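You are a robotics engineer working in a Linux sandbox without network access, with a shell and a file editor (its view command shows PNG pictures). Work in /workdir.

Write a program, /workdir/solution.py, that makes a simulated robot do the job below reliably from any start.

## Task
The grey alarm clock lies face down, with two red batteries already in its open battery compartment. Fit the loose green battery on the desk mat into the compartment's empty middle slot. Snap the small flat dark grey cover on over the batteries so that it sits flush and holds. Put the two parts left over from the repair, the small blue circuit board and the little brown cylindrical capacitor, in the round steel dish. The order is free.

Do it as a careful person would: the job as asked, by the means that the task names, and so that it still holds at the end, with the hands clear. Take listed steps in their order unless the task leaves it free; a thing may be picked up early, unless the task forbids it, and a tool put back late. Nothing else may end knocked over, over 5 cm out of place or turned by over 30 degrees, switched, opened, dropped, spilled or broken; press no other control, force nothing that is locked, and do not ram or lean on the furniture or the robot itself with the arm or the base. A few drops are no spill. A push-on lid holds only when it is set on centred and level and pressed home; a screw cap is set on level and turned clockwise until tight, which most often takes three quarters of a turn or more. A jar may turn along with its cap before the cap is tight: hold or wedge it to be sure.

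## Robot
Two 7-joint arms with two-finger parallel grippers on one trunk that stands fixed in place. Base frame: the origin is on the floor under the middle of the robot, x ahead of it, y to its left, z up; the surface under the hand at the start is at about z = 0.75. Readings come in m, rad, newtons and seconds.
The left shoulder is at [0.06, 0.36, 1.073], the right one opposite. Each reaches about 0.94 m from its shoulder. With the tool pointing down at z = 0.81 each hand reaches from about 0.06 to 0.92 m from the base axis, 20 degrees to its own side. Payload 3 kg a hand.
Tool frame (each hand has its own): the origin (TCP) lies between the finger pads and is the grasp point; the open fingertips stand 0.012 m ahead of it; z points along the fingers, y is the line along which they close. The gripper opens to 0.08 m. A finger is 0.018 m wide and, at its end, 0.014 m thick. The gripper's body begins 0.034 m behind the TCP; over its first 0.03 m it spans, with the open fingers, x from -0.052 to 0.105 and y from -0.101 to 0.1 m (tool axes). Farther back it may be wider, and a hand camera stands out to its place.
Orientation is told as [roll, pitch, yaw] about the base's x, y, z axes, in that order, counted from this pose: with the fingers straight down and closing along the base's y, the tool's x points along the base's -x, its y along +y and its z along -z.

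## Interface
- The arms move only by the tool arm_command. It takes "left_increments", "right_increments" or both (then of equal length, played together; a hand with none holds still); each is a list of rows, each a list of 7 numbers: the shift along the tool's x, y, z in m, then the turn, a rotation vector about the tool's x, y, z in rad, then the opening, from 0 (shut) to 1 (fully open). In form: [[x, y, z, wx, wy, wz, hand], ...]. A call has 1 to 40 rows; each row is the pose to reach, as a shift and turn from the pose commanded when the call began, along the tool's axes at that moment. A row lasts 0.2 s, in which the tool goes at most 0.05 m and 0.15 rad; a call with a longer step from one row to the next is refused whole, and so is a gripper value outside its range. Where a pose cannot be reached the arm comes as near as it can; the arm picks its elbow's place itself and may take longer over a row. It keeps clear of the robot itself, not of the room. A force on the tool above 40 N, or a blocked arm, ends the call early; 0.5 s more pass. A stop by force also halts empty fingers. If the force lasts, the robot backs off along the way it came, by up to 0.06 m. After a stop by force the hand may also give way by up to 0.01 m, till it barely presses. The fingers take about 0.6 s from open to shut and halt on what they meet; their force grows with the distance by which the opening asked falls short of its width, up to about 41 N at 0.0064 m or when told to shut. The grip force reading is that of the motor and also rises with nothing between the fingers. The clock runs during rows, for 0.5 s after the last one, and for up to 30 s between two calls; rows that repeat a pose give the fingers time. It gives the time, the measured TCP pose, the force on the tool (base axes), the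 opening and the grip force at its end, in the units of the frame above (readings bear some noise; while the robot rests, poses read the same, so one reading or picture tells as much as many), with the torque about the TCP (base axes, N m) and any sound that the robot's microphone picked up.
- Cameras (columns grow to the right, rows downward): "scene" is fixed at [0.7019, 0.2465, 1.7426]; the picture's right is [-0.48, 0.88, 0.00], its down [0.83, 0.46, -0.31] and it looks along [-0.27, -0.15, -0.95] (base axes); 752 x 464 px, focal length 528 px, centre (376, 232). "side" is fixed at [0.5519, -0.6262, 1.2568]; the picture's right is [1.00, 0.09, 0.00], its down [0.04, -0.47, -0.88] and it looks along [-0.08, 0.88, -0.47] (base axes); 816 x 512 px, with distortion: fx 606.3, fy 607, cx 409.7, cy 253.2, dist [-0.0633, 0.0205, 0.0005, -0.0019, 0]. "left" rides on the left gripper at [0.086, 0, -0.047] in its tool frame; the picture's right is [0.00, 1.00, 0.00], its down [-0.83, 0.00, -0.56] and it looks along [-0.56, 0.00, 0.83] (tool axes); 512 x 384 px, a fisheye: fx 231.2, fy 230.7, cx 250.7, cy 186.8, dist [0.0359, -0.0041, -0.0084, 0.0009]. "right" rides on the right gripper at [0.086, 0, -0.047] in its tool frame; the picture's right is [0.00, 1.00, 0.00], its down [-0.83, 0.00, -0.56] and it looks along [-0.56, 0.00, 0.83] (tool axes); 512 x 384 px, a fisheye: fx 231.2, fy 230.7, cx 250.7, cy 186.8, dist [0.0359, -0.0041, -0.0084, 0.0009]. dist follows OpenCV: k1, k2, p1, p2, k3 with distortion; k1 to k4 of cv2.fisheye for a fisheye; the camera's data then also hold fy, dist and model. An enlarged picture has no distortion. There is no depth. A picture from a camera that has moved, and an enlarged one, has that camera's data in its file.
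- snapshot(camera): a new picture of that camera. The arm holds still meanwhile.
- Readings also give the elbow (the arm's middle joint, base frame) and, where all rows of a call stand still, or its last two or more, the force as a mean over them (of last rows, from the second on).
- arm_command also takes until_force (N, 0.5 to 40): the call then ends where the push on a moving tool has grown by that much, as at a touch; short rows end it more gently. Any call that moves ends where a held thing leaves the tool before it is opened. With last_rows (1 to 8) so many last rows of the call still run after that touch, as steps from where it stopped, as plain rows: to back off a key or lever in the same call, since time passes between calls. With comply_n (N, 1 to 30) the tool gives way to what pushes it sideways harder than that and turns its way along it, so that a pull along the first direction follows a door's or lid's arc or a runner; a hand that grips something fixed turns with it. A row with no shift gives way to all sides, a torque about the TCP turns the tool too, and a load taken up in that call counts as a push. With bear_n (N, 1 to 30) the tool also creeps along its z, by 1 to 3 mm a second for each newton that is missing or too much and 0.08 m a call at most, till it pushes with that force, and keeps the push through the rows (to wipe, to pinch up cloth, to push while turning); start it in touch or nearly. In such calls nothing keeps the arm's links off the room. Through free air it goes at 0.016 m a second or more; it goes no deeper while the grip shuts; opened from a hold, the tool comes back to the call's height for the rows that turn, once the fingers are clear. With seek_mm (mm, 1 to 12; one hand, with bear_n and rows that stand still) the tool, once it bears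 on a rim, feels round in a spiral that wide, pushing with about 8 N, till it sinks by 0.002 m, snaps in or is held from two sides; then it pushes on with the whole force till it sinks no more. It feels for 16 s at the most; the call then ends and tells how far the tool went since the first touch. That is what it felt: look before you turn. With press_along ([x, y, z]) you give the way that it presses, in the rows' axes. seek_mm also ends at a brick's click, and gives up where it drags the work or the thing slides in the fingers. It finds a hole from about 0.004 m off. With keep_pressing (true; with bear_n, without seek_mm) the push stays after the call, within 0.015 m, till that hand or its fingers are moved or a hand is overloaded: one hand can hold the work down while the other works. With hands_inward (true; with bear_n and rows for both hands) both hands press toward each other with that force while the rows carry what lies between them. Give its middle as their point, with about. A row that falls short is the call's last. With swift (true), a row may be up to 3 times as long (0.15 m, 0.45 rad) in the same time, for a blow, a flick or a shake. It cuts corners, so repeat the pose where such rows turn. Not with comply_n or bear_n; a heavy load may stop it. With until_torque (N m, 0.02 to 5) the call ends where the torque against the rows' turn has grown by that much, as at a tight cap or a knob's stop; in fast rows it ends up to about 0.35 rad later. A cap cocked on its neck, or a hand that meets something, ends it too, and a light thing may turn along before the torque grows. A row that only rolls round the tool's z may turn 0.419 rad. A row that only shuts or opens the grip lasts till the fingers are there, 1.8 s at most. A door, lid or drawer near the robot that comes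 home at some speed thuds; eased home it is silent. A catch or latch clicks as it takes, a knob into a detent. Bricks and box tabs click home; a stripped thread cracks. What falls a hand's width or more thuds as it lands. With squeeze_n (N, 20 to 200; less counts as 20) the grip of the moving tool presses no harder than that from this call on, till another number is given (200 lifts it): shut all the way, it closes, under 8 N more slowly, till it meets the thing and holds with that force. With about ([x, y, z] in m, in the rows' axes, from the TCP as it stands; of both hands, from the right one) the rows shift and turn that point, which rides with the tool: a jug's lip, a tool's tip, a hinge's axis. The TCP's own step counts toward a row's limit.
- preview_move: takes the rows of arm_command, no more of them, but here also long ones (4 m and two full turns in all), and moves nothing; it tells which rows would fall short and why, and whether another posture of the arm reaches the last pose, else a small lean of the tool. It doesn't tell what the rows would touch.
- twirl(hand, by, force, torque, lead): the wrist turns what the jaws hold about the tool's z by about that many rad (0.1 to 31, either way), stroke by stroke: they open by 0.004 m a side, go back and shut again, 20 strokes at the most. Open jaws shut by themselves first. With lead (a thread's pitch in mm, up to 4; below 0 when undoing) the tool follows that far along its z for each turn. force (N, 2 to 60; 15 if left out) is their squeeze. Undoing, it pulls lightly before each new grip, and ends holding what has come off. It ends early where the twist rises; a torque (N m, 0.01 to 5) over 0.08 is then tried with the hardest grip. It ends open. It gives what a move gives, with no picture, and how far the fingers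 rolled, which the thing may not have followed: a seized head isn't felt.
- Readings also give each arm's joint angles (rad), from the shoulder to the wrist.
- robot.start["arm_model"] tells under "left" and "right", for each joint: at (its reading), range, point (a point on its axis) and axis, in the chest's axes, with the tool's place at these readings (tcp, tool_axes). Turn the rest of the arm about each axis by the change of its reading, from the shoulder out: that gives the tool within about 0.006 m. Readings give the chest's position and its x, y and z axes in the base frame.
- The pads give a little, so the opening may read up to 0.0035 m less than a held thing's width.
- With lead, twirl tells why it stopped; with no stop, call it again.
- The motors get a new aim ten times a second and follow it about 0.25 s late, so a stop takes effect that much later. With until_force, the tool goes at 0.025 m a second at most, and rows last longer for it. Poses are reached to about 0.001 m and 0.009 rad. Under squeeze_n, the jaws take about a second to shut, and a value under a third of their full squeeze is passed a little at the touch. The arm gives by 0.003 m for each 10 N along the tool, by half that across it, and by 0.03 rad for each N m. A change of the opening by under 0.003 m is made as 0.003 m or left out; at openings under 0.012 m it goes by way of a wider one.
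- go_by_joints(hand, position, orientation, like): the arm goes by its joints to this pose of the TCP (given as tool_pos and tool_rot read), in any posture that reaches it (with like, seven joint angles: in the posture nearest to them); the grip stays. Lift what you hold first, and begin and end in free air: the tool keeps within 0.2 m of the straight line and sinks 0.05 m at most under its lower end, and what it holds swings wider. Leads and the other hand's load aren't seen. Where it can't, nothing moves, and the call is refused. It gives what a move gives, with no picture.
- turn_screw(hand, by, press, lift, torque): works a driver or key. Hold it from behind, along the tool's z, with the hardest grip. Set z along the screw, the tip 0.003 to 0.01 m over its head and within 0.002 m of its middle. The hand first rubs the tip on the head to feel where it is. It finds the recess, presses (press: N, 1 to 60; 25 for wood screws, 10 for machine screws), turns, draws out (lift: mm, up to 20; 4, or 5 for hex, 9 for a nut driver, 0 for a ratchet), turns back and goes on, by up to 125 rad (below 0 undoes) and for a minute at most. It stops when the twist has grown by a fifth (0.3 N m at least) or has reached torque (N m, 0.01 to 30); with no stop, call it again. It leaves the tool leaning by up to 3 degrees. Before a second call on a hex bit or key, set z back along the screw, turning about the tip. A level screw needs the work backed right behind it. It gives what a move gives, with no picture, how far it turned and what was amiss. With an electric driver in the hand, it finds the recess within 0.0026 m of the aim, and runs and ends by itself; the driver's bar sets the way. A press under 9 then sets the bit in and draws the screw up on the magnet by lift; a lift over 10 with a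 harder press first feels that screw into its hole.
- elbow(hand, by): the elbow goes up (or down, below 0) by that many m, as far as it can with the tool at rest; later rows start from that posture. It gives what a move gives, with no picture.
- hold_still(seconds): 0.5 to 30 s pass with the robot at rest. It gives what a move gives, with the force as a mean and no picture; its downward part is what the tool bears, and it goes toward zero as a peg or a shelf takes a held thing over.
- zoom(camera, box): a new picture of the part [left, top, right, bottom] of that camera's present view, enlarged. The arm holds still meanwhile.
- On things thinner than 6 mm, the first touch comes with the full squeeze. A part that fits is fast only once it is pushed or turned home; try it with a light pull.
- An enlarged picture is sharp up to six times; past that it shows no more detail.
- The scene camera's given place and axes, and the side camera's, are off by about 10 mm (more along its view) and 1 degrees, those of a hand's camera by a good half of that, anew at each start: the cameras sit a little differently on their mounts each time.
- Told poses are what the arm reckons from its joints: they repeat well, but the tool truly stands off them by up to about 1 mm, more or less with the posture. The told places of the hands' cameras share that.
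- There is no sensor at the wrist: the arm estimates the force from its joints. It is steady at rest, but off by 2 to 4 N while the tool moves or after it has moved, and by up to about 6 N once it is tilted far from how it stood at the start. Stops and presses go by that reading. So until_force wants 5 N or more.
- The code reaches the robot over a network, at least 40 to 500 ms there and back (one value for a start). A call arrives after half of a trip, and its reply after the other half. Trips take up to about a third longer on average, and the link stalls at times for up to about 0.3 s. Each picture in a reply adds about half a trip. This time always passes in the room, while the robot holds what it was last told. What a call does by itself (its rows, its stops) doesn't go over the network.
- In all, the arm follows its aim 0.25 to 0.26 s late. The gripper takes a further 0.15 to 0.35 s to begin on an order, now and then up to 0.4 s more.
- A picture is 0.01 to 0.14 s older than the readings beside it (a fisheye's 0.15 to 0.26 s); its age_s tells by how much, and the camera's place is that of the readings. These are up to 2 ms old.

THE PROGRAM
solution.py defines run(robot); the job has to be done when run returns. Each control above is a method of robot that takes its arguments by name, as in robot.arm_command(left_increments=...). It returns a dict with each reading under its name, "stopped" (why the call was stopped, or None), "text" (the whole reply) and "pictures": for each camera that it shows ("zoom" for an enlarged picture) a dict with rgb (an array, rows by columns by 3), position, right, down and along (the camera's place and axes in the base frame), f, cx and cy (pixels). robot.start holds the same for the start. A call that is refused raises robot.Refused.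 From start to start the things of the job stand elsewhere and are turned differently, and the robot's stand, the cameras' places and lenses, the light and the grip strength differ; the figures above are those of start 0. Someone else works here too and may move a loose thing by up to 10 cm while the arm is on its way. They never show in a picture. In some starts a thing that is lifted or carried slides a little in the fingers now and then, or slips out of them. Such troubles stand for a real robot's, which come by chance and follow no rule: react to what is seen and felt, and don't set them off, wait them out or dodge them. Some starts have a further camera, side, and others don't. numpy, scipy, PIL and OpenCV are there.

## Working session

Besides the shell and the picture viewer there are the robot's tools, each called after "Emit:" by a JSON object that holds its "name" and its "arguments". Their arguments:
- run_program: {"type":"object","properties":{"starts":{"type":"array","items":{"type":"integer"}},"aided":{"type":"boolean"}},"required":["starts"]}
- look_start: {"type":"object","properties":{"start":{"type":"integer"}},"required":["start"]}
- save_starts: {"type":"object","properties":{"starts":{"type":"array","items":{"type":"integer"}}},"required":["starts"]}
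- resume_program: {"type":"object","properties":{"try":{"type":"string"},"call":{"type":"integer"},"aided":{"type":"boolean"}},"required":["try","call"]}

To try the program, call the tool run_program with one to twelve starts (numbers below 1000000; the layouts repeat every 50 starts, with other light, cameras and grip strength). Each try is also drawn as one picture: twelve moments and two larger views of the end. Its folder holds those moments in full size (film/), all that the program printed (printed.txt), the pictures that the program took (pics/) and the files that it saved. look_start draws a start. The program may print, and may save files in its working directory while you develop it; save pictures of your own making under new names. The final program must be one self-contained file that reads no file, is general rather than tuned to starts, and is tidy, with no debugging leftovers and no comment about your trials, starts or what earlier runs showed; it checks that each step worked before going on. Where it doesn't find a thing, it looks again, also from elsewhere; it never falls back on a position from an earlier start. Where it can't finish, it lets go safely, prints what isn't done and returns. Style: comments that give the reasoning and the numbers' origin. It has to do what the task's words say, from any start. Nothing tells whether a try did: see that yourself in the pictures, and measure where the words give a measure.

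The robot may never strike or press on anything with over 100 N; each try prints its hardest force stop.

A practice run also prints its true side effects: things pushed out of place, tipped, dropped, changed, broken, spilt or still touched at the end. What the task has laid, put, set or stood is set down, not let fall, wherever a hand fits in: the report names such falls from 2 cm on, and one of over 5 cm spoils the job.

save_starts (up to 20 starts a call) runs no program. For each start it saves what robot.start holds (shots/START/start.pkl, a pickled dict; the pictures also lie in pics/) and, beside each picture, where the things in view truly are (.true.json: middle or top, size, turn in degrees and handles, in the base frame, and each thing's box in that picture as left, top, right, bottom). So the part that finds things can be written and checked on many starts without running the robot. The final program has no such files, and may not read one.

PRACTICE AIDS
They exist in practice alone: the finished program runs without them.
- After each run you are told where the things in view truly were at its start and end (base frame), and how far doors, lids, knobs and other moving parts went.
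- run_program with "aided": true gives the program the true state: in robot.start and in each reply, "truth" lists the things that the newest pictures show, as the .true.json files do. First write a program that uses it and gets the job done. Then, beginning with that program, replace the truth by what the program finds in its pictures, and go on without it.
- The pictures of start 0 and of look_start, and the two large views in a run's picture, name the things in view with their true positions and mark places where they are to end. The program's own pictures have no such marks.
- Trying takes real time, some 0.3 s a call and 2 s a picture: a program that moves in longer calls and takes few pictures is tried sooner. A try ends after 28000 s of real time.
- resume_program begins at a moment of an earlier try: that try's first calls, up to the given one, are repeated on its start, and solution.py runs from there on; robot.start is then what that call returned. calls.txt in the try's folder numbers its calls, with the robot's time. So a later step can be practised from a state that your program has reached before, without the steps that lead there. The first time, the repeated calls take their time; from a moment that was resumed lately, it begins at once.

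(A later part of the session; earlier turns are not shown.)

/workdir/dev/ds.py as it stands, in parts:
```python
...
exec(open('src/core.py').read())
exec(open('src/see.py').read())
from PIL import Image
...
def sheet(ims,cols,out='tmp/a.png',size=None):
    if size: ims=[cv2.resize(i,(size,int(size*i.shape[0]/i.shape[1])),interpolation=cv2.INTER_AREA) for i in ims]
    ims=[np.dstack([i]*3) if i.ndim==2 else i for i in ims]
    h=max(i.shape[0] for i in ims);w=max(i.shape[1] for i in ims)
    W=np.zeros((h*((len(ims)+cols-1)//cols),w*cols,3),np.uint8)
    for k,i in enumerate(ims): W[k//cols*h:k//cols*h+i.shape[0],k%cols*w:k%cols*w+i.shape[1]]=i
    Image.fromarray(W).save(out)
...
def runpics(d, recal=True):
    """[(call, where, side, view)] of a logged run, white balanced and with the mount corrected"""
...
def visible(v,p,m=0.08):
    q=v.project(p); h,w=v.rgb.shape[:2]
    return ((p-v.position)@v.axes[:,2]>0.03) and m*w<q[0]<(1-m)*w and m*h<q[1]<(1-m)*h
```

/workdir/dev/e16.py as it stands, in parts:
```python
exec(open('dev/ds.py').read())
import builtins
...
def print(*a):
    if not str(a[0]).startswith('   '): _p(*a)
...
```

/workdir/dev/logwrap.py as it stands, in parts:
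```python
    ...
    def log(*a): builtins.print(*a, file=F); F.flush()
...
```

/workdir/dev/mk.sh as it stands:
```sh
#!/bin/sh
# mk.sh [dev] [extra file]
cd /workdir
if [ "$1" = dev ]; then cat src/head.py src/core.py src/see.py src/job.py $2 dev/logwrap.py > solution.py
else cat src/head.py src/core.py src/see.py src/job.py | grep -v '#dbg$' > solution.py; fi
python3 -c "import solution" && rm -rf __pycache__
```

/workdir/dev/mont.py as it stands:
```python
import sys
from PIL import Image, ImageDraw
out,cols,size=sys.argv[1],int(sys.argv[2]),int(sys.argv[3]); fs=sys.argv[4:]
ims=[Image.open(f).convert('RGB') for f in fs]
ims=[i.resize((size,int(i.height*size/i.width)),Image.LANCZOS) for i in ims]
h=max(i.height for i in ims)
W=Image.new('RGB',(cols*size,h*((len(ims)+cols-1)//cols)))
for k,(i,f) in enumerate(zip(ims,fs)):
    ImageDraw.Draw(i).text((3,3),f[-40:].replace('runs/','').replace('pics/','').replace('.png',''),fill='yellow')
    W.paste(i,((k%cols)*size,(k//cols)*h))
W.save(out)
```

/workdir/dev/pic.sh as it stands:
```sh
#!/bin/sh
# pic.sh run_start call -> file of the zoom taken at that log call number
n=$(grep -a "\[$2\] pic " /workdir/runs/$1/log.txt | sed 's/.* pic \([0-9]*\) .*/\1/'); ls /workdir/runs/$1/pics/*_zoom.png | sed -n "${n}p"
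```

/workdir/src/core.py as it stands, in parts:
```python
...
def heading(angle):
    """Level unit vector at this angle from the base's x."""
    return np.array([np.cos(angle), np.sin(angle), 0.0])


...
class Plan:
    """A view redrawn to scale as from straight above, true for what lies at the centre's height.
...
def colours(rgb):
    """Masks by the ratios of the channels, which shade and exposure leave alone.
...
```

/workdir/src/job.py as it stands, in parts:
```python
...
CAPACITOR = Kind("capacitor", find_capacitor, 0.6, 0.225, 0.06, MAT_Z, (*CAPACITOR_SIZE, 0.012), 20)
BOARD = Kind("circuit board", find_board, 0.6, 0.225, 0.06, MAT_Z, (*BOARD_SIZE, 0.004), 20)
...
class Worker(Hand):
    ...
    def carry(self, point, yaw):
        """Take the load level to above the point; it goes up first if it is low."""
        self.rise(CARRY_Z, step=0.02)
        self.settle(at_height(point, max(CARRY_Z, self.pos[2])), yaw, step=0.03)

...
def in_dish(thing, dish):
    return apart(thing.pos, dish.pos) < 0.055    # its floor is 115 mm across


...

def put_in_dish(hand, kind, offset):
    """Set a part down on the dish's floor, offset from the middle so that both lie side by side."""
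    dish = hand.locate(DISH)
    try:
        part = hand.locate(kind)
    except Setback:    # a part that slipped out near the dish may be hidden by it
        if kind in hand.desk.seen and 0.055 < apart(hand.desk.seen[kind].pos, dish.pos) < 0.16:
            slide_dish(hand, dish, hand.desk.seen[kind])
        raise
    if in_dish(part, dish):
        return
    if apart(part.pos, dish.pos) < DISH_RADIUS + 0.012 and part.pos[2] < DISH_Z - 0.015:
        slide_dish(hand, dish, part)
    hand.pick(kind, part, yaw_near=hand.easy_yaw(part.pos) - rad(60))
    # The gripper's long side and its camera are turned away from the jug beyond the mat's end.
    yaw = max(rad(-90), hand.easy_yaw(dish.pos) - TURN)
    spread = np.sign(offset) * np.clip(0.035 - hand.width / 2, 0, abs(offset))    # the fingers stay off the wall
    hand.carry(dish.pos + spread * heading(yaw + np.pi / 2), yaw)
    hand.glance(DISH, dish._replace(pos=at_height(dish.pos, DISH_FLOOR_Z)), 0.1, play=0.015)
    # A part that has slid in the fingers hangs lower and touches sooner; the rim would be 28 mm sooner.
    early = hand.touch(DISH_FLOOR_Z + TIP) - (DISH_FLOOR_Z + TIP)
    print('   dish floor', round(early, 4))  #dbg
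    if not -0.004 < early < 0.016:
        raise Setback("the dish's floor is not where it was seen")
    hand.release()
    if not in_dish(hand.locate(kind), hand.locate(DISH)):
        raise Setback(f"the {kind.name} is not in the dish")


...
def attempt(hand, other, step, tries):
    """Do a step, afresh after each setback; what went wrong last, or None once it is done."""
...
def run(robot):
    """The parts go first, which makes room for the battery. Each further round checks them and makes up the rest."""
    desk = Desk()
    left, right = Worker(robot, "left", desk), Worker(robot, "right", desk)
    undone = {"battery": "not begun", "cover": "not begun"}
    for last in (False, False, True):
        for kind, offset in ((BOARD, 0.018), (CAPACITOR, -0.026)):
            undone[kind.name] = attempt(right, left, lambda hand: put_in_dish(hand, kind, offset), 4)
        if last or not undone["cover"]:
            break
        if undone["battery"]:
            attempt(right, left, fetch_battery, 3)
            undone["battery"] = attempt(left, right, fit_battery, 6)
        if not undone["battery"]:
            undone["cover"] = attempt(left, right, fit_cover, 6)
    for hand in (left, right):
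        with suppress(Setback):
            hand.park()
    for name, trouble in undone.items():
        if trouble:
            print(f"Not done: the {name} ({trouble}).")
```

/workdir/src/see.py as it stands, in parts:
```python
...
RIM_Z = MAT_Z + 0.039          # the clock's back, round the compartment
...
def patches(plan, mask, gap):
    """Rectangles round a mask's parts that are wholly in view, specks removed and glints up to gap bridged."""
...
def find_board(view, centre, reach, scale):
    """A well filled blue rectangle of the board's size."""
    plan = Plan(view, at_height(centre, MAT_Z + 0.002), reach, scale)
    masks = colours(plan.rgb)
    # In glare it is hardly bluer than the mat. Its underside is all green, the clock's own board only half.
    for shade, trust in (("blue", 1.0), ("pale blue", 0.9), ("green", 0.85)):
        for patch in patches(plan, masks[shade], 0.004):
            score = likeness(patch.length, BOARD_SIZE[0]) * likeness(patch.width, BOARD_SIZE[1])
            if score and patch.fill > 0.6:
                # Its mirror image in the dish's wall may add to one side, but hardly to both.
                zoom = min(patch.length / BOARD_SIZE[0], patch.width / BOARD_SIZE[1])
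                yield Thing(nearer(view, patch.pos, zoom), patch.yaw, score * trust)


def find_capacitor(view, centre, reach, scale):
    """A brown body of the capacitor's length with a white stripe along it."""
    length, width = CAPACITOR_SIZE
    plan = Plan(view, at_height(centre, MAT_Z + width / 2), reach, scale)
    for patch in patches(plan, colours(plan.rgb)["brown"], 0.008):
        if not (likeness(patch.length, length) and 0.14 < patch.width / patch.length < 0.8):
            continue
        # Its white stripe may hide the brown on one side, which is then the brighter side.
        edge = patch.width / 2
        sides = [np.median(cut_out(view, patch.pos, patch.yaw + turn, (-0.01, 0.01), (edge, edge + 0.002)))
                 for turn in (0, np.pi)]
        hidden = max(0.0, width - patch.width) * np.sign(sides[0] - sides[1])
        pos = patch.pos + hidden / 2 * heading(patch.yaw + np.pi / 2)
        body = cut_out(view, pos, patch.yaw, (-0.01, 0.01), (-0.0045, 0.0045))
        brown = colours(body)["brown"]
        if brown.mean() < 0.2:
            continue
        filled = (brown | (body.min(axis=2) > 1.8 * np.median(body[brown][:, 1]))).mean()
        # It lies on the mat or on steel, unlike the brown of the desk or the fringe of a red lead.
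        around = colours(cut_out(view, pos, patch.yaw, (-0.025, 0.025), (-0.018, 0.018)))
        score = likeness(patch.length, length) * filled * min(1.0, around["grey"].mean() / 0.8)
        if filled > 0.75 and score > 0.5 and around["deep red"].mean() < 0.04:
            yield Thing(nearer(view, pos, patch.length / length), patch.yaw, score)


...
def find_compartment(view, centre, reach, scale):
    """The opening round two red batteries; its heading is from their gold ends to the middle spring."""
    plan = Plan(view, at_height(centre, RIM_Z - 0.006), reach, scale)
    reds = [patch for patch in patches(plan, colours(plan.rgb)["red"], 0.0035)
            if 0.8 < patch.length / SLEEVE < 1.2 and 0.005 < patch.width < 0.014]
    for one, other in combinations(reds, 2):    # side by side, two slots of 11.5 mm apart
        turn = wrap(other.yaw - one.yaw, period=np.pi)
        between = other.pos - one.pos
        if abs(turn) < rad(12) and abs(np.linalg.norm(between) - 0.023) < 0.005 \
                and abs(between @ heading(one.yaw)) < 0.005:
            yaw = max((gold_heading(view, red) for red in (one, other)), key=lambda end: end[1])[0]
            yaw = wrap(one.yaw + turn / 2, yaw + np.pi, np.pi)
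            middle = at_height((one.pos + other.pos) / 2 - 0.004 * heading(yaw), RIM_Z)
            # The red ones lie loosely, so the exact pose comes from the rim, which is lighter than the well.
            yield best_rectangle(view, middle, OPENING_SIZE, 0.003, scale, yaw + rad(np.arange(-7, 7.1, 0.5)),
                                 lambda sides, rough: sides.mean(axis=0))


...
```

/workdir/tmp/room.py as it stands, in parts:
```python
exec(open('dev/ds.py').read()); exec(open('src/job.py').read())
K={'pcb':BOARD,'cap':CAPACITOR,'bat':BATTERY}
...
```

View /workdir/runs/040_start2005/film.png

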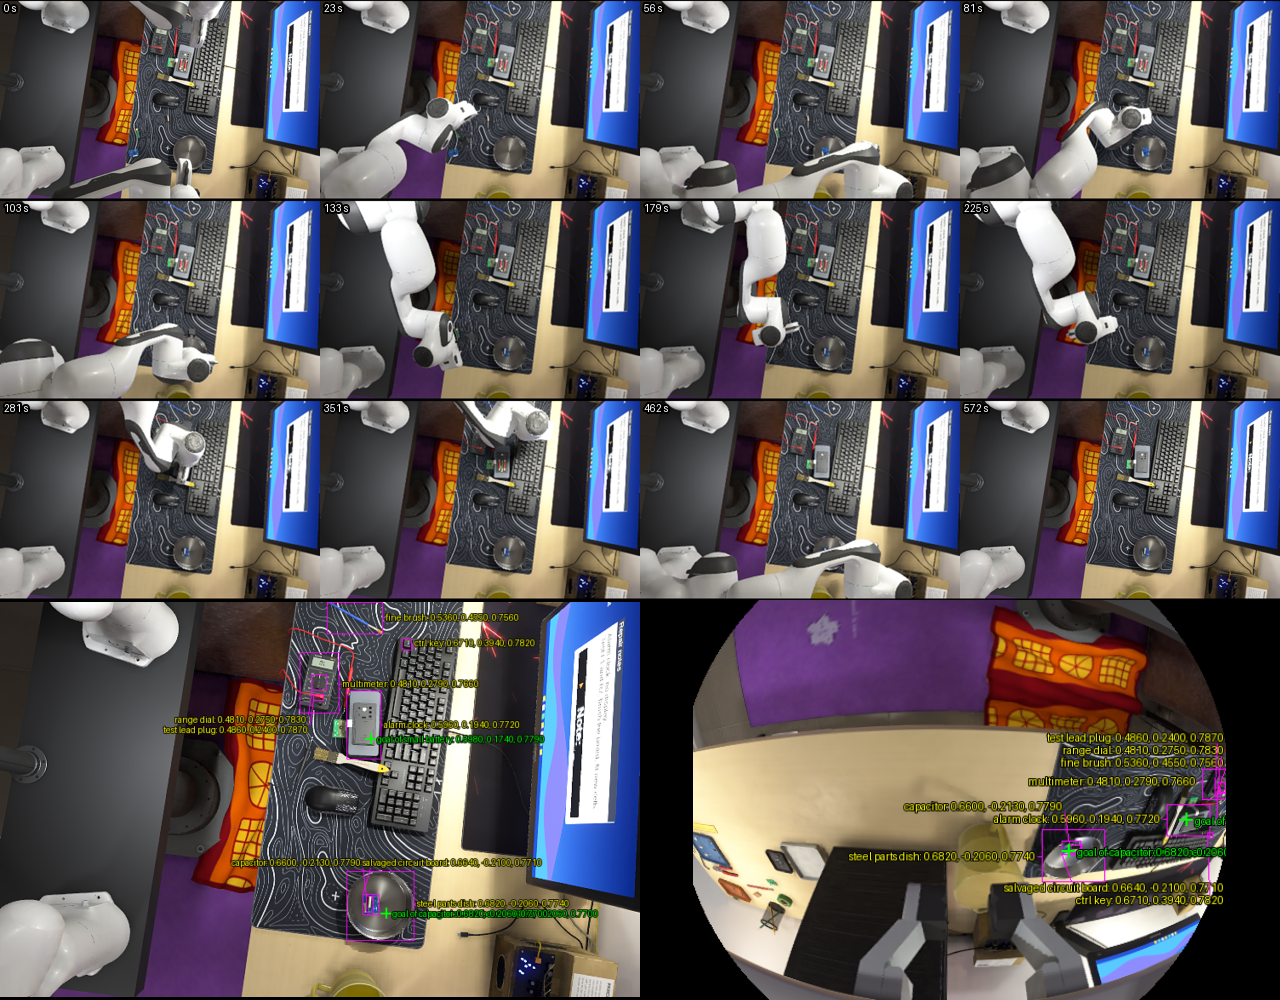

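```bash
cd /workdir; grep -a "^ *\[\(18[5-9]\|19[0-9]\|20[0-2]\)\]" runs/040_start2005/log.txt | sed 's/ E \[.*//; s/<fit_battery<attempt//' | cut -c1-200; echo;  grep -a "^ *\[\(17[0-9]\|18[0-1]\)\]" runs/040_start2006/log.txt | sed 's/ E \[.*//; s/<fit_battery<attempt//' | cut -c1-200; dev/pic.sh 040_start2005 127;  dev/pic.sh 040_start2005 177; dev/pic.sh 040_start2005 188; dev/pic.sh 040_start2005 202
```

```text
      [185] mv rise<release<lay_battery left [0.6021, 0.1701, 0.8332] [  0.  -22.8 -95.5] w 0.0132 gf 0.0 F [-0.7, 1.2, -3.5]  J [-0.45, 0.59, 0.71, 2.17, 0.05, 0.47, -1.55]
      [186] mv rise<look<close_look<locate<battery_in_slot left [0.6018, 0.1699, 0.852] [  0.  -22.8 -95.5] w 0.0132 gf 0.1 F [-0.1, 2.7, -1.1]  J [-0.48, 0.55, 0.74, 2.18, 0.07, 0.5, -1.55]
      [187] mv look<close_look<locate<battery_in_slot<fit_battery left [0.5962, 0.1069, 0.8529] [  0.2  16.1 -95.6] w 0.0132 gf 0.1 F [-1.3, 1.2, 0.4]  J [0.22, 0.52, 0.3, 1.95, -0.54, 0.88, -0.8]
      [188] pic 53 picture<look<close_look<locate<battery_in_slot [0.603 0.175 0.922]
[188]    battery [-0.7 -1. ] -0.8
      [189] mv pinch left [0.6044, 0.1788, 0.8316] [-2.7  0.1 -5.1] w 0.0695 gf 0.0 F [-3.0, 0.7, 0.2]  J [0.17, 0.46, 0.14, 2.14, -0.04, 0.54, 0.24]
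      [190] mv settle<pinch left [0.6034, 0.1796, 0.8178] [-2.1  0.2 -5.2] w 0.0695 gf 0.1 F [-2.8, 1.7, 1.8]  J [0.18, 0.48, 0.13, 2.13, -0.05, 0.52, 0.25]
      [191] mv settle<pinch left [0.6042, 0.1799, 0.8178] [-2.1  0.2 -5.8] w 0.0695 gf 0.1 F [-2.8, 1.9, 1.2]  J [0.18, 0.49, 0.14, 2.13, -0.05, 0.52, 0.24]
      [192] mv pinch left [0.6046, 0.1798, 0.8059] [-1.4 -0.3 -5.6] w 0.0695 gf 0.6 F [-2.3, 3.6, 12.8]  J [0.19, 0.52, 0.12, 2.13, -0.07, 0.49, 0.26]
      [193] mv pinch left [0.6052, 0.1799, 0.806] [-1.7 -0.2 -5.6] w 0.0655 gf 0.1 F [-2.4, 1.2, 11.8]  J [0.19, 0.52, 0.12, 2.13, -0.07, 0.5, 0.25]
      [194] mv pinch left [0.6052, 0.1816, 0.8055] [-1.5 -0.3 -5.6] w 0.0624 gf 0.1 F [-1.5, -0.6, 10.1]  J [0.19, 0.52, 0.12, 2.13, -0.07, 0.49, 0.26]
      [195] mv pinch left [0.6061, 0.1832, 0.8055] [-1.5 -0.2 -5.5] w 0.0594 gf 0.8 F [-2.0, -0.8, 9.0]  J [0.18, 0.52, 0.12, 2.13, -0.07, 0.5, 0.25]
      [196] mv pinch left [0.6061, 0.1848, 0.8054] [-1.6 -0.3 -5.7] w 0.0573 gf 5.4 F [-0.5, -1.5, 10.3]  J [0.18, 0.51, 0.12, 2.13, -0.07, 0.49, 0.24]
      [197] mv pinch left [0.6064, 0.1859, 0.8046] [ 0.  -0.3 -5.7] w 0.0556 gf 0.8 F [-0.9, 1.9, 10.3]  J [0.21, 0.52, 0.09, 2.12, -0.1, 0.5, 0.28]
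    [197] t287.4 now bat [0.6, 0.18, 0.789] -83.0 12 [0.779, 0.798] from [0.603, 0.175, 0.79] pinch
    [197] t287.4 now clock [0.597, 0.201, 0.772] -84.0 0 [0.753, 0.792] from [0.605, 0.196, 0.772] pinch
      [198] mv pinch left [0.6065, 0.1832, 0.8044] [ 0.  -0.5 -5.7] w 0.0607 gf 0.1 F [-1.3, 6.4, 13.3]  J [0.22, 0.52, 0.09, 2.12, -0.1, 0.5, 0.28]
      [199] mv pinch left [0.6042, 0.1832, 0.8239] [ 0.  -0.4 -5.7] w 0.0607 gf 0.0 F [-1.5, 0.1, -1.7]  J [0.21, 0.47, 0.1, 2.14, -0.09, 0.53, 0.28]
    [199] t290.1 now bat [0.598, 0.178, 0.789] -83.0 12 [0.779, 0.799] from [0.6, 0.18, 0.789] pinch
      [200] mv rise<look<close_look<locate<battery_in_slot left [0.6043, 0.1835, 0.8526] [ 0.  -0.3 -5.7] w 0.0607 gf 0.0 F [-1.1, 2.0, -0.9]  J [0.2, 0.4, 0.11, 2.14, -0.08, 0.59, 0.27]
      [201] mv look<close_look<locate<battery_in_slot<fit_battery left [0.5979, 0.1071, 0.8523] [ -0.2  16.3 -95.3] w 0.0607 gf 0.1 F [-0.8, 1.6, 1.3]  J [0.24, 0.52, 0.27, 1.94, -0.52, 0.89, -0.81]
      [202] pic 54 picture<look<close_look<locate<battery_in_slot [0.604 0.176 0.922]
[202]    battery [ 0.2 -1.2] 0.3

      [170] mv settle<pinch left [0.6518, 0.1784, 0.8173] [-2.1 -0.3 -5.3] w 0.0691 gf 0.1 F [2.2, 3.3, -1.6]  J [0.15, 0.59, 0.14, 1.96, -0.08, 0.6, 0.24]
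      [171] mv settle<pinch left [0.6523, 0.1789, 0.8174] [-2.4  0.1 -5.3] w 0.0691 gf 0.0 F [2.0, 1.0, -0.7]  J [0.14, 0.59, 0.15, 1.95, -0.07, 0.6, 0.23]
      [172] mv pinch left [0.6532, 0.1791, 0.8059] [-1.5 -0.1 -5.1] w 0.0691 gf 0.2 F [-1.7, 0.8, 10.7]  J [0.16, 0.61, 0.13, 1.94, -0.09, 0.59, 0.25]
      [173] mv pinch left [0.6533, 0.1794, 0.8059] [-1.6 -0.3 -5.1] w 0.0659 gf 0.1 F [-0.1, -1.5, 10.0]  J [0.16, 0.61, 0.13, 1.94, -0.09, 0.58, 0.25]
      [174] mv pinch left [0.6539, 0.1803, 0.8062] [-1.9  0.  -5.1] w 0.0626 gf 0.0 F [-1.5, -2.3, 10.0]  J [0.16, 0.61, 0.13, 1.94, -0.08, 0.59, 0.24]
      [175] mv pinch left [0.6543, 0.182, 0.8059] [-1.7 -0.3 -5.3] w 0.0587 gf 0.5 F [0.7, -2.3, 10.1]  J [0.16, 0.61, 0.13, 1.94, -0.09, 0.58, 0.24]
      [176] mv pinch left [0.6544, 0.1838, 0.806] [-1.6 -0.1 -5.4] w 0.0569 gf 5.8 F [-0.9, -1.4, 9.1]  J [0.15, 0.61, 0.13, 1.94, -0.09, 0.59, 0.24]
    [176] t346.7 now bat [0.654, 0.176, 0.79] -95.0 15 [0.779, 0.8] from [0.653, 0.173, 0.79] pinch
      [177] mv pinch left [0.6548, 0.1847, 0.8047] [ 0.  -0.1 -5.4] w 0.0562 gf 1.5 F [1.0, -0.2, 8.4]  J [0.18, 0.62, 0.11, 1.94, -0.11, 0.59, 0.26]
    [177] t348.5 now bat [0.652, 0.179, 0.789] -88.0 12 [0.779, 0.798] from [0.654, 0.176, 0.79] pinch
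    [177] t348.5 now clock [0.652, 0.199, 0.772] -89.0 0 [0.753, 0.792] from [0.655, 0.196, 0.772] pinch
      [178] mv pinch left [0.6546, 0.1838, 0.8048] [ 0.  -0.1 -5.4] w 0.0601 gf 0.1 F [0.4, 3.5, 9.6]  J [0.18, 0.62, 0.11, 1.93, -0.11, 0.59, 0.27]
      [179] mv pinch left [0.6526, 0.1827, 0.8235] [ 0.   0.1 -5.4] w 0.0608 gf 0.1 F [0.1, 0.9, -1.0]  J [0.18, 0.57, 0.11, 1.95, -0.1, 0.63, 0.26]
      [180] mv rise<look<close_look<locate<battery_in_slot left [0.6526, 0.1824, 0.8529] [ 0.   0.1 -5.4] w 0.0608 gf 0.1 F [1.5, 1.1, -3.1]  J [0.17, 0.52, 0.12, 1.95, -0.09, 0.68, 0.26]
      [181] mv look<close_look<locate<battery_in_slot<fit_battery left [0.6465, 0.1072, 0.8529] [ -0.1  15.8 -95.1] w 0.0608 gf 0.1 F [0.0, 1.9, -3.3]  J [0.21, 0.63, 0.29, 1.75, -0.53, 0.95, -0.86]
/workdir/runs/040_start2005/pics/153_zoom.png
/workdir/runs/040_start2005/pics/209_zoom.png
/workdir/runs/040_start2005/pics/221_zoom.png
/workdir/runs/040_start2005/pics/236_zoom.png
```

```bash
cd /workdir; python3 - <<'E'
import glob,re,numpy as np
for d in sorted(glob.glob('runs/0[2-4]*')):
    try: L=open(d+'/log.txt').read()
    except: continue
    n=len(re.findall(r'\] +press ',L))
    if not n or d<'runs/026': continue
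    c=re.findall(r'(?:now|JUMP) clock (\[.*?\]) (\S+) .*? from (\[.*?\]) (\w+)',L)
    if c: print(d[5:],n,'shift',np.round(1000*(np.array(eval(c[-1][0]))-eval(c[0][2])))[:2],'yaws',[float(x[1])+95 for x in c])
    else: print(d[5:],n,'-')
E
```

```text
029_start0 2 shift [ 0. -2.] yaws [0.0, 0.0, 0.0]
029_start2 2 shift [1. 0.] yaws [0.0, 0.0, 0.0, 0.0]
029_start34 2 shift [4. 8.] yaws [0.0, 0.0, 0.0]
029_start49 2 shift [3. 0.] yaws [0.0]
029_start9 2 shift [ 3. -1.] yaws [0.0, -1.0, -1.0]
030_start14 2 shift [ 4. -2.] yaws [0.0, 0.0, 0.0]
031_start19 2 shift [1. 3.] yaws [0.0]
032_start17 2 shift [ -50. -400.] yaws [-13.0, -13.0, -12.0]
033_start17 30 shift [ 20. -85.] yaws [0.0, 1.0, 0.0, 1.0, 0.0, 0.0, 1.0, 1.0, 1.0, 2.0, 3.0, 3.0, 3.0, 3.0, 3.0, 3.0, 3.0, 3.0, 3.0, 3.0, 3.0, 3.0, 3.0, 3.0, 3.0, 3.0, 3.0, 3.0]
033_start20 22 shift [ 11. -56.] yaws [1.0, 1.0, 1.0, 1.0, 1.0, 1.0, 1.0, 0.0, 0.0, 1.0, 1.0, 1.0, 2.0, 3.0, 3.0, 3.0, 3.0, 3.0, 3.0, 3.0, 3.0, 3.0, 3.0]
034_start17 2 shift [-1. -1.] yaws [0.0, 1.0, 1.0]
034_start21 7 shift [  8. -17.] yaws [0.0, 1.0, 1.0, 1.0, 1.0, 1.0, 2.0, 3.0, 3.0, 3.0]
035_start20 2 shift [2. 4.] yaws [0.0, 2.0, 2.0, 1.0]
035_start35 2 shift [ 2. -1.] yaws [0.0, 0.0]
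035_start6 2 shift [3. 2.] yaws [0.0, 0.0, 0.0]
040_start1019 2 shift [ 4. -5.] yaws [0.0, 0.0, 0.0]
040_start2000 1 shift [1. 3.] yaws [0.0]
040_start2001 2 shift [1. 1.] yaws [-1.0, -1.0]
040_start2002 2 shift [2. 0.] yaws [0.0, 0.0]
040_start2003 2 shift [2. 6.] yaws [0.0, 1.0, 1.0]
040_start2004 2 shift [4. 8.] yaws [0.0, 0.0, 0.0, 0.0]
040_start2005 2 shift [-9. -1.] yaws [11.0, 11.0, 11.0, 11.0]
040_start2006 2 shift [-3.  3.] yaws [6.0]
```

```bash
cd /workdir; python3 dev/mont.py tmp/a.png 4 380 runs/040_start2005/pics/153_zoom.png runs/040_start2005/pics/209_zoom.png runs/040_start2005/pics/221_zoom.png runs/040_start2005/pics/236_zoom.png
```

```text
(no output)
```

View /workdir/tmp/a.png

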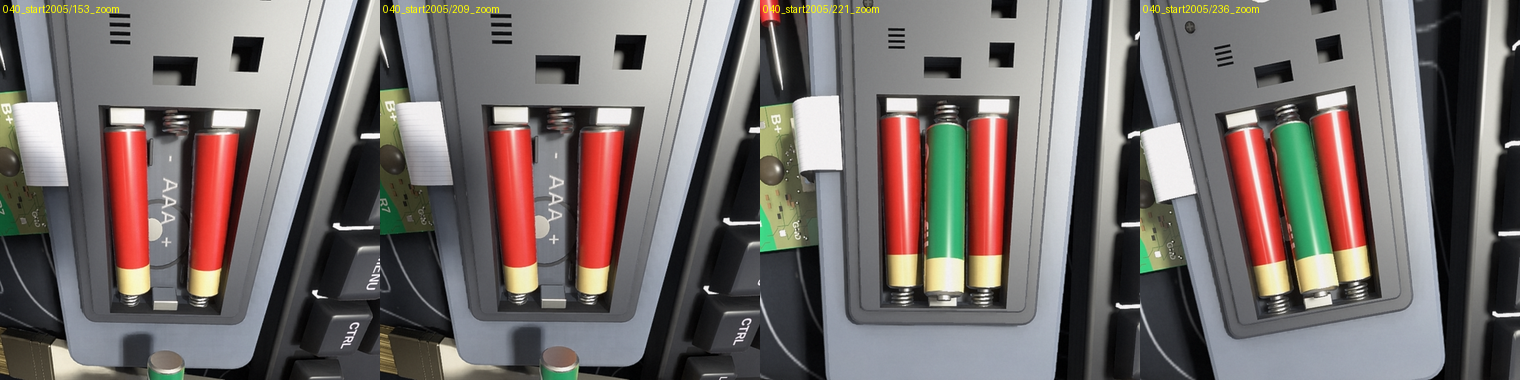

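```bash
cd /workdir; sed -n 40,80p dev/ds.py; cat > dev/e19.py <<'E'
exec(open('dev/ds.py').read())
P=runpics('runs/040_start2005')
ims=[]
for c,w,s,v,*_ in P:
    if c in (127,177):
        plan=Plan(v,np.array([0.603,0.175,RIM_Z-0.006]),0.04,0.0002)
        m=colours(plan.rgb)
        print(c,[(np.round(p.pos,4),round(np.degrees(p.yaw),1),round(p.length,4),round(p.width,4)) for p in patches(plan,m['red'],0.0035)])
        print(c,[(np.round(p.pos,4),round(np.degrees(p.yaw),1),round(p.length,4),round(p.width,4)) for p in patches(plan,m['deep red'],0.0035)])
        ims+=[plan.rgb,m['red']*np.uint8(255)]
sheet(ims,4)
E
python3 dev/e19.py
```

```text
            v.rgb=np.clip(np.rint(v.rgb*g),0,255).astype(np.uint8); out.append([int(m[1]),m[3],side,v])
    cf='tmp/cal2_'+d.split('/')[-1]+'.pkl'
    if os.path.exists(cf): E=pickle.load(open(cf,'rb'))
    else:
        E={}
        for s in gains:
            V=[v for _,w,sd,v in out if sd==s and 'calibration' in w][-6:]
            E[s]=mount_error(V,V[3].on_plane(V[3].centre,MAT_Z))
        pickle.dump(E,open(cf,'wb'))
    return [(n,w,s,v.corrected(E[s])) for n,w,s,v in out]
AT=pickle.load(open('tmp/alltruth.pkl','rb'))
NAMES={'bat':'small battery','cap':'capacitor','pcb':'salvaged circuit board','cov':'battery cover','dish':'steel parts dish'}
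def track(d,n):
    """call -> (centre, yaw deg, held) of thing n in an aided logged run"""
    s=int(d.split('start')[1])%50; T=AT[s]
    t=T.get(NAMES[n]) or dict(centre=np.array(T['centre clock battery slot']['top'])+[-0.003,0.195,-0.023],yaw=-90); ev=[(0,np.array(t['centre']),t['yaw'],False)]
    for l in open(d+'/log.txt'):
        m=re.match(r'\s*\[(\d+)\] t[\d.]+ (JUMP|now) '+n+r' (\[.*?\]) (\S+) ',l)
        if m: ev.append((int(m[1]),np.array(eval(m[3])),float(m[4]),False))
        m=re.match(r'\s*\[(\d+)\] t[\d.]+ (held|SLID) '+n+r' \[(.*?)\] (\[.*?\])',l)
        if m: ev.append((int(m[1]),np.array(eval(m[4])),None,True))
    return lambda c:[e for e in ev if e[0]<=c][-1]
def allpics(pat='*'):
    for f in sorted(glob.glob(f'tmp/set_{pat}.pkl')):
        for r,c,w,s,v,t in pickle.load(open(f,'rb')): yield r,c,w,s,View(**v),t
def visible(v,p,m=0.08):
    q=v.project(p); h,w=v.rgb.shape[:2]
    return ((p-v.position)@v.axes[:,2]>0.03) and m*w<q[0]<(1-m)*w and m*h<q[1]<(1-m)*h
   fit 15 [0.12 0.23 0.41] [-5.8 -1.5  7.6  7.  -1.7  0.2  1. ] [-6.2 -1.8  6.1  2.7  4.1 -8.   0.7] 1.6
   fit 15 [0.07 0.15 0.28] [ -6.7   5.7  -6.3   2.9   7.9 -12.9   0.4] [ -6.1   4.5  -5.7  -2.9   5.6 -14.    0.9] 1.3
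127 [(array([0.5923, 0.1804, 0.786 ]), np.float64(88.0), 0.0353, 0.012), (array([0.6163, 0.1782, 0.786 ]), np.float64(85.9), 0.0355, 0.0141)]
127 [(array([0.5926, 0.1804, 0.786 ]), np.float64(87.6), 0.0348, 0.0105), (array([0.6165, 0.1782, 0.786 ]), np.float64(87.5), 0.0347, 0.0132)]
177 [(array([0.5914, 0.1802, 0.786 ]), np.float64(87.5), 0.0356, 0.0116), (array([0.6154, 0.1779, 0.786 ]), np.float64(86.0), 0.0356, 0.0139)]
177 [(array([0.5919, 0.1802, 0.786 ]), np.float64(87.7), 0.0349, 0.0107), (array([0.6157, 0.1779, 0.786 ]), np.float64(87.5), 0.0351, 0.0131)]
```

View /workdir/tmp/a.png

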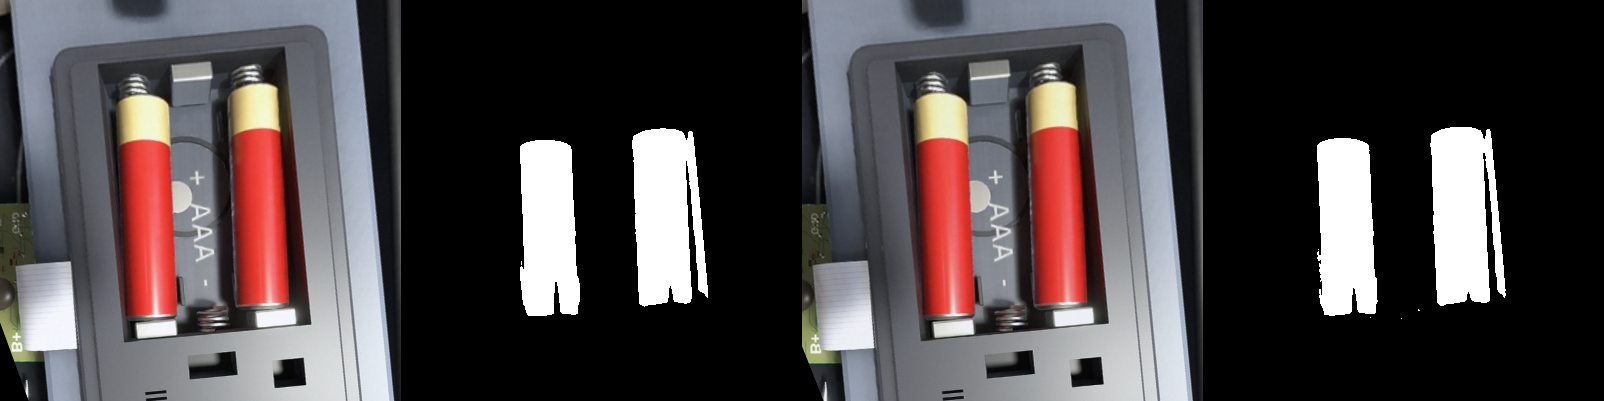

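```bash
cd /workdir; python3 - <<'E'
def sub(f,a,b):
    s=open(f).read(); assert s.count(a)==1,(f,a,s.count(a)); open(f,'w').write(s.replace(a,b))
sub('src/see.py','''0.005 < patch.width < 0.014]
''','''0.005 < patch.width < 0.017]    # with its glow on the wall
''')
sub('src/see.py','''    for shade, trust in (("blue", 1.0), ("pale blue", 0.9), ("green", 0.85)):
        for patch in patches(plan, masks[shade], 0.004):
''','''    # The wide gap is for another part that lies across it.
    for shade, gap, trust in (("blue", 0.004, 1.0), ("pale blue", 0.004, 0.9), ("green", 0.004, 0.85),
                              ("blue", 0.018, 0.8)):
        for patch in patches(plan, masks[shade], gap):
''')
sub('src/job.py','''def put_in_dish(hand, kind, offset):
    """Set a part down on the dish's floor, offset from the middle so that both lie side by side."""
''','''def put_in_dish(hand, kind):
    """Set a part down on the dish's floor, off the middle so that both lie side by side."""
''')
sub('src/job.py','''    spread = np.sign(offset) * np.clip(0.035 - hand.width / 2, 0, abs(offset))    # the fingers stay off the wall
    hand.carry(dish.pos + spread * heading(yaw + np.pi / 2), yaw)
''','''    aside = (0.0325 - hand.width / 2) * heading(yaw + np.pi / 2)    # the outer finger stays 10 mm off the wall
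    other = hand.desk.seen.get(BOARD if kind is CAPACITOR else CAPACITOR)
    if other and in_dish(other, dish) and (other.pos - dish.pos) @ aside > 0:
        aside = -aside
    hand.carry(dish.pos + aside, yaw)
''')
sub('src/job.py','''        for kind, offset in ((BOARD, 0.018), (CAPACITOR, -0.026)):
            undone[kind.name] = attempt(right, left, lambda hand: put_in_dish(hand, kind, offset), 4)
''','''        for kind in (BOARD, CAPACITOR):
            undone[kind.name] = attempt(right, left, lambda hand: put_in_dish(hand, kind), 4)
''')
E
cat > dev/e19.py <<'E'
exec(open('dev/ds.py').read())
P=runpics('runs/040_start2005')
ims=[]
for c,w,s,v,*_ in P:
    if 299<c<320 and s=='right' and visible(v,np.array([0.664,-0.21,0.77])):
        wide=v.position[2]>1.03
        t=time.time(); r=list(find_board(v,np.array([0.664,-0.21,0.77]),*((0.25,0.0008) if wide else (0.06,0.0002))))
        print(c,w,wide,[(np.round(x.pos,3),round(x.score,2)) for x in r],round(time.time()-t,2))
        if not wide:
          plan=Plan(v,np.array([0.664,-0.21,0.77]),0.04,0.0002); ims+=[plan.rgb,colours(plan.rgb)['blue']*np.uint8(255)]
sheet(ims[:4],4)
E
python3 dev/e19.py; timeout 900 python3 dev/ev2.py pcb 2>&1 | tail -20
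```

```text
301 picture<look<close_look<locate<put_in_dish<attempt False [(array([ 0.664, -0.209,  0.768]), 0.71)] 0.18
303 picture<look<close_look<locate<put_in_dish<attempt False [(array([ 0.664, -0.208,  0.768]), 0.7)] 0.15
305 picture<look<close_look<locate<put_in_dish<attempt False [(array([ 0.663, -0.206,  0.768]), 0.7)] 0.15
307 picture<look<leads<locate<put_in_dish<attempt True [(array([ 0.664, -0.209,  0.775]), 0.68)] 0.04
309 picture<look<survey<leads<locate<put_in_dish True [] 0.04
311 picture<look<survey<leads<locate<put_in_dish True [(array([ 0.666, -0.215,  0.755]), 0.71)] 0.04
313 picture<look<survey<leads<locate<put_in_dish True [] 0.04
315 picture<look<survey<leads<locate<put_in_dish True [(array([ 0.662, -0.212,  0.755]), 0.71)] 0.04
319 picture<look<survey<leads<locate<put_in_dish True [(array([ 0.668, -0.218,  0.755]), 0.72)] 0.04
pcb [(('close', 'hit'), 67), (('close', 'miss'), 8), (('glance', 'hit'), 12), (('obst', 'hit'), 21), (('wide', 'hit'), 76)] 65
('close', 'hit') 67 score [0.82 0.83 0.89 0.98 0.99] err [0.8 1.9 2.5]
('glance', 'hit') 12 score [0.84 0.84 0.88 0.95 0.96] err [3.8 4.3 5.3]
('obst', 'hit') 21 score [0.91 0.91 0.94 0.97 0.98] err [0.5 1.3 2. ]
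('wide', 'hit') 76 score [0.76 0.82 0.87 0.92 0.94] err [ 2.3  4.3 10.7]
```

View /workdir/tmp/a.png

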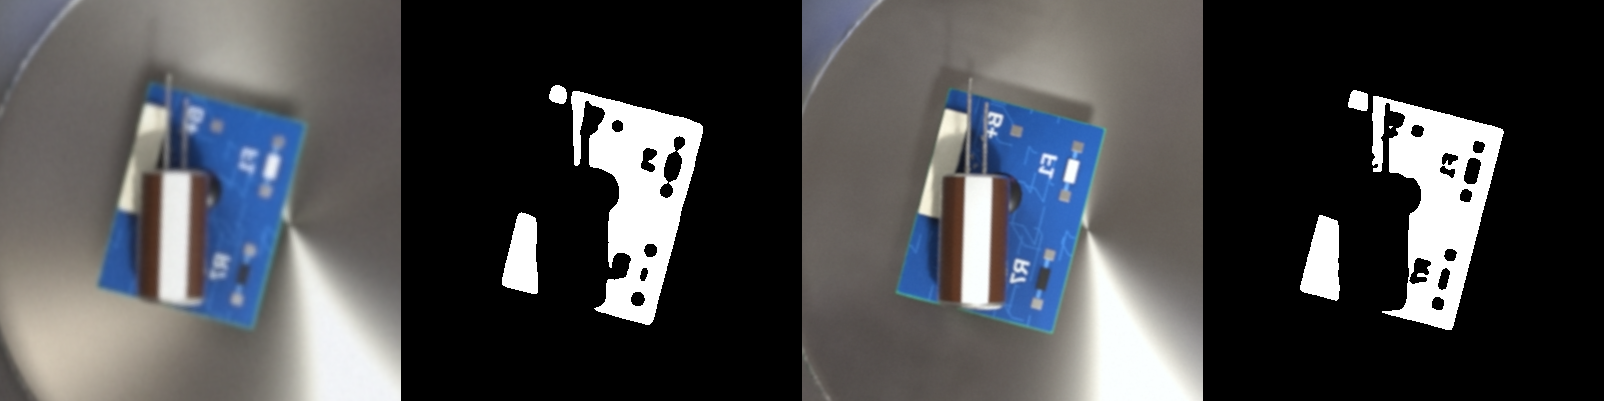

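```bash
cd /workdir; dev/mk.sh dev
```

```text
(no output)
```

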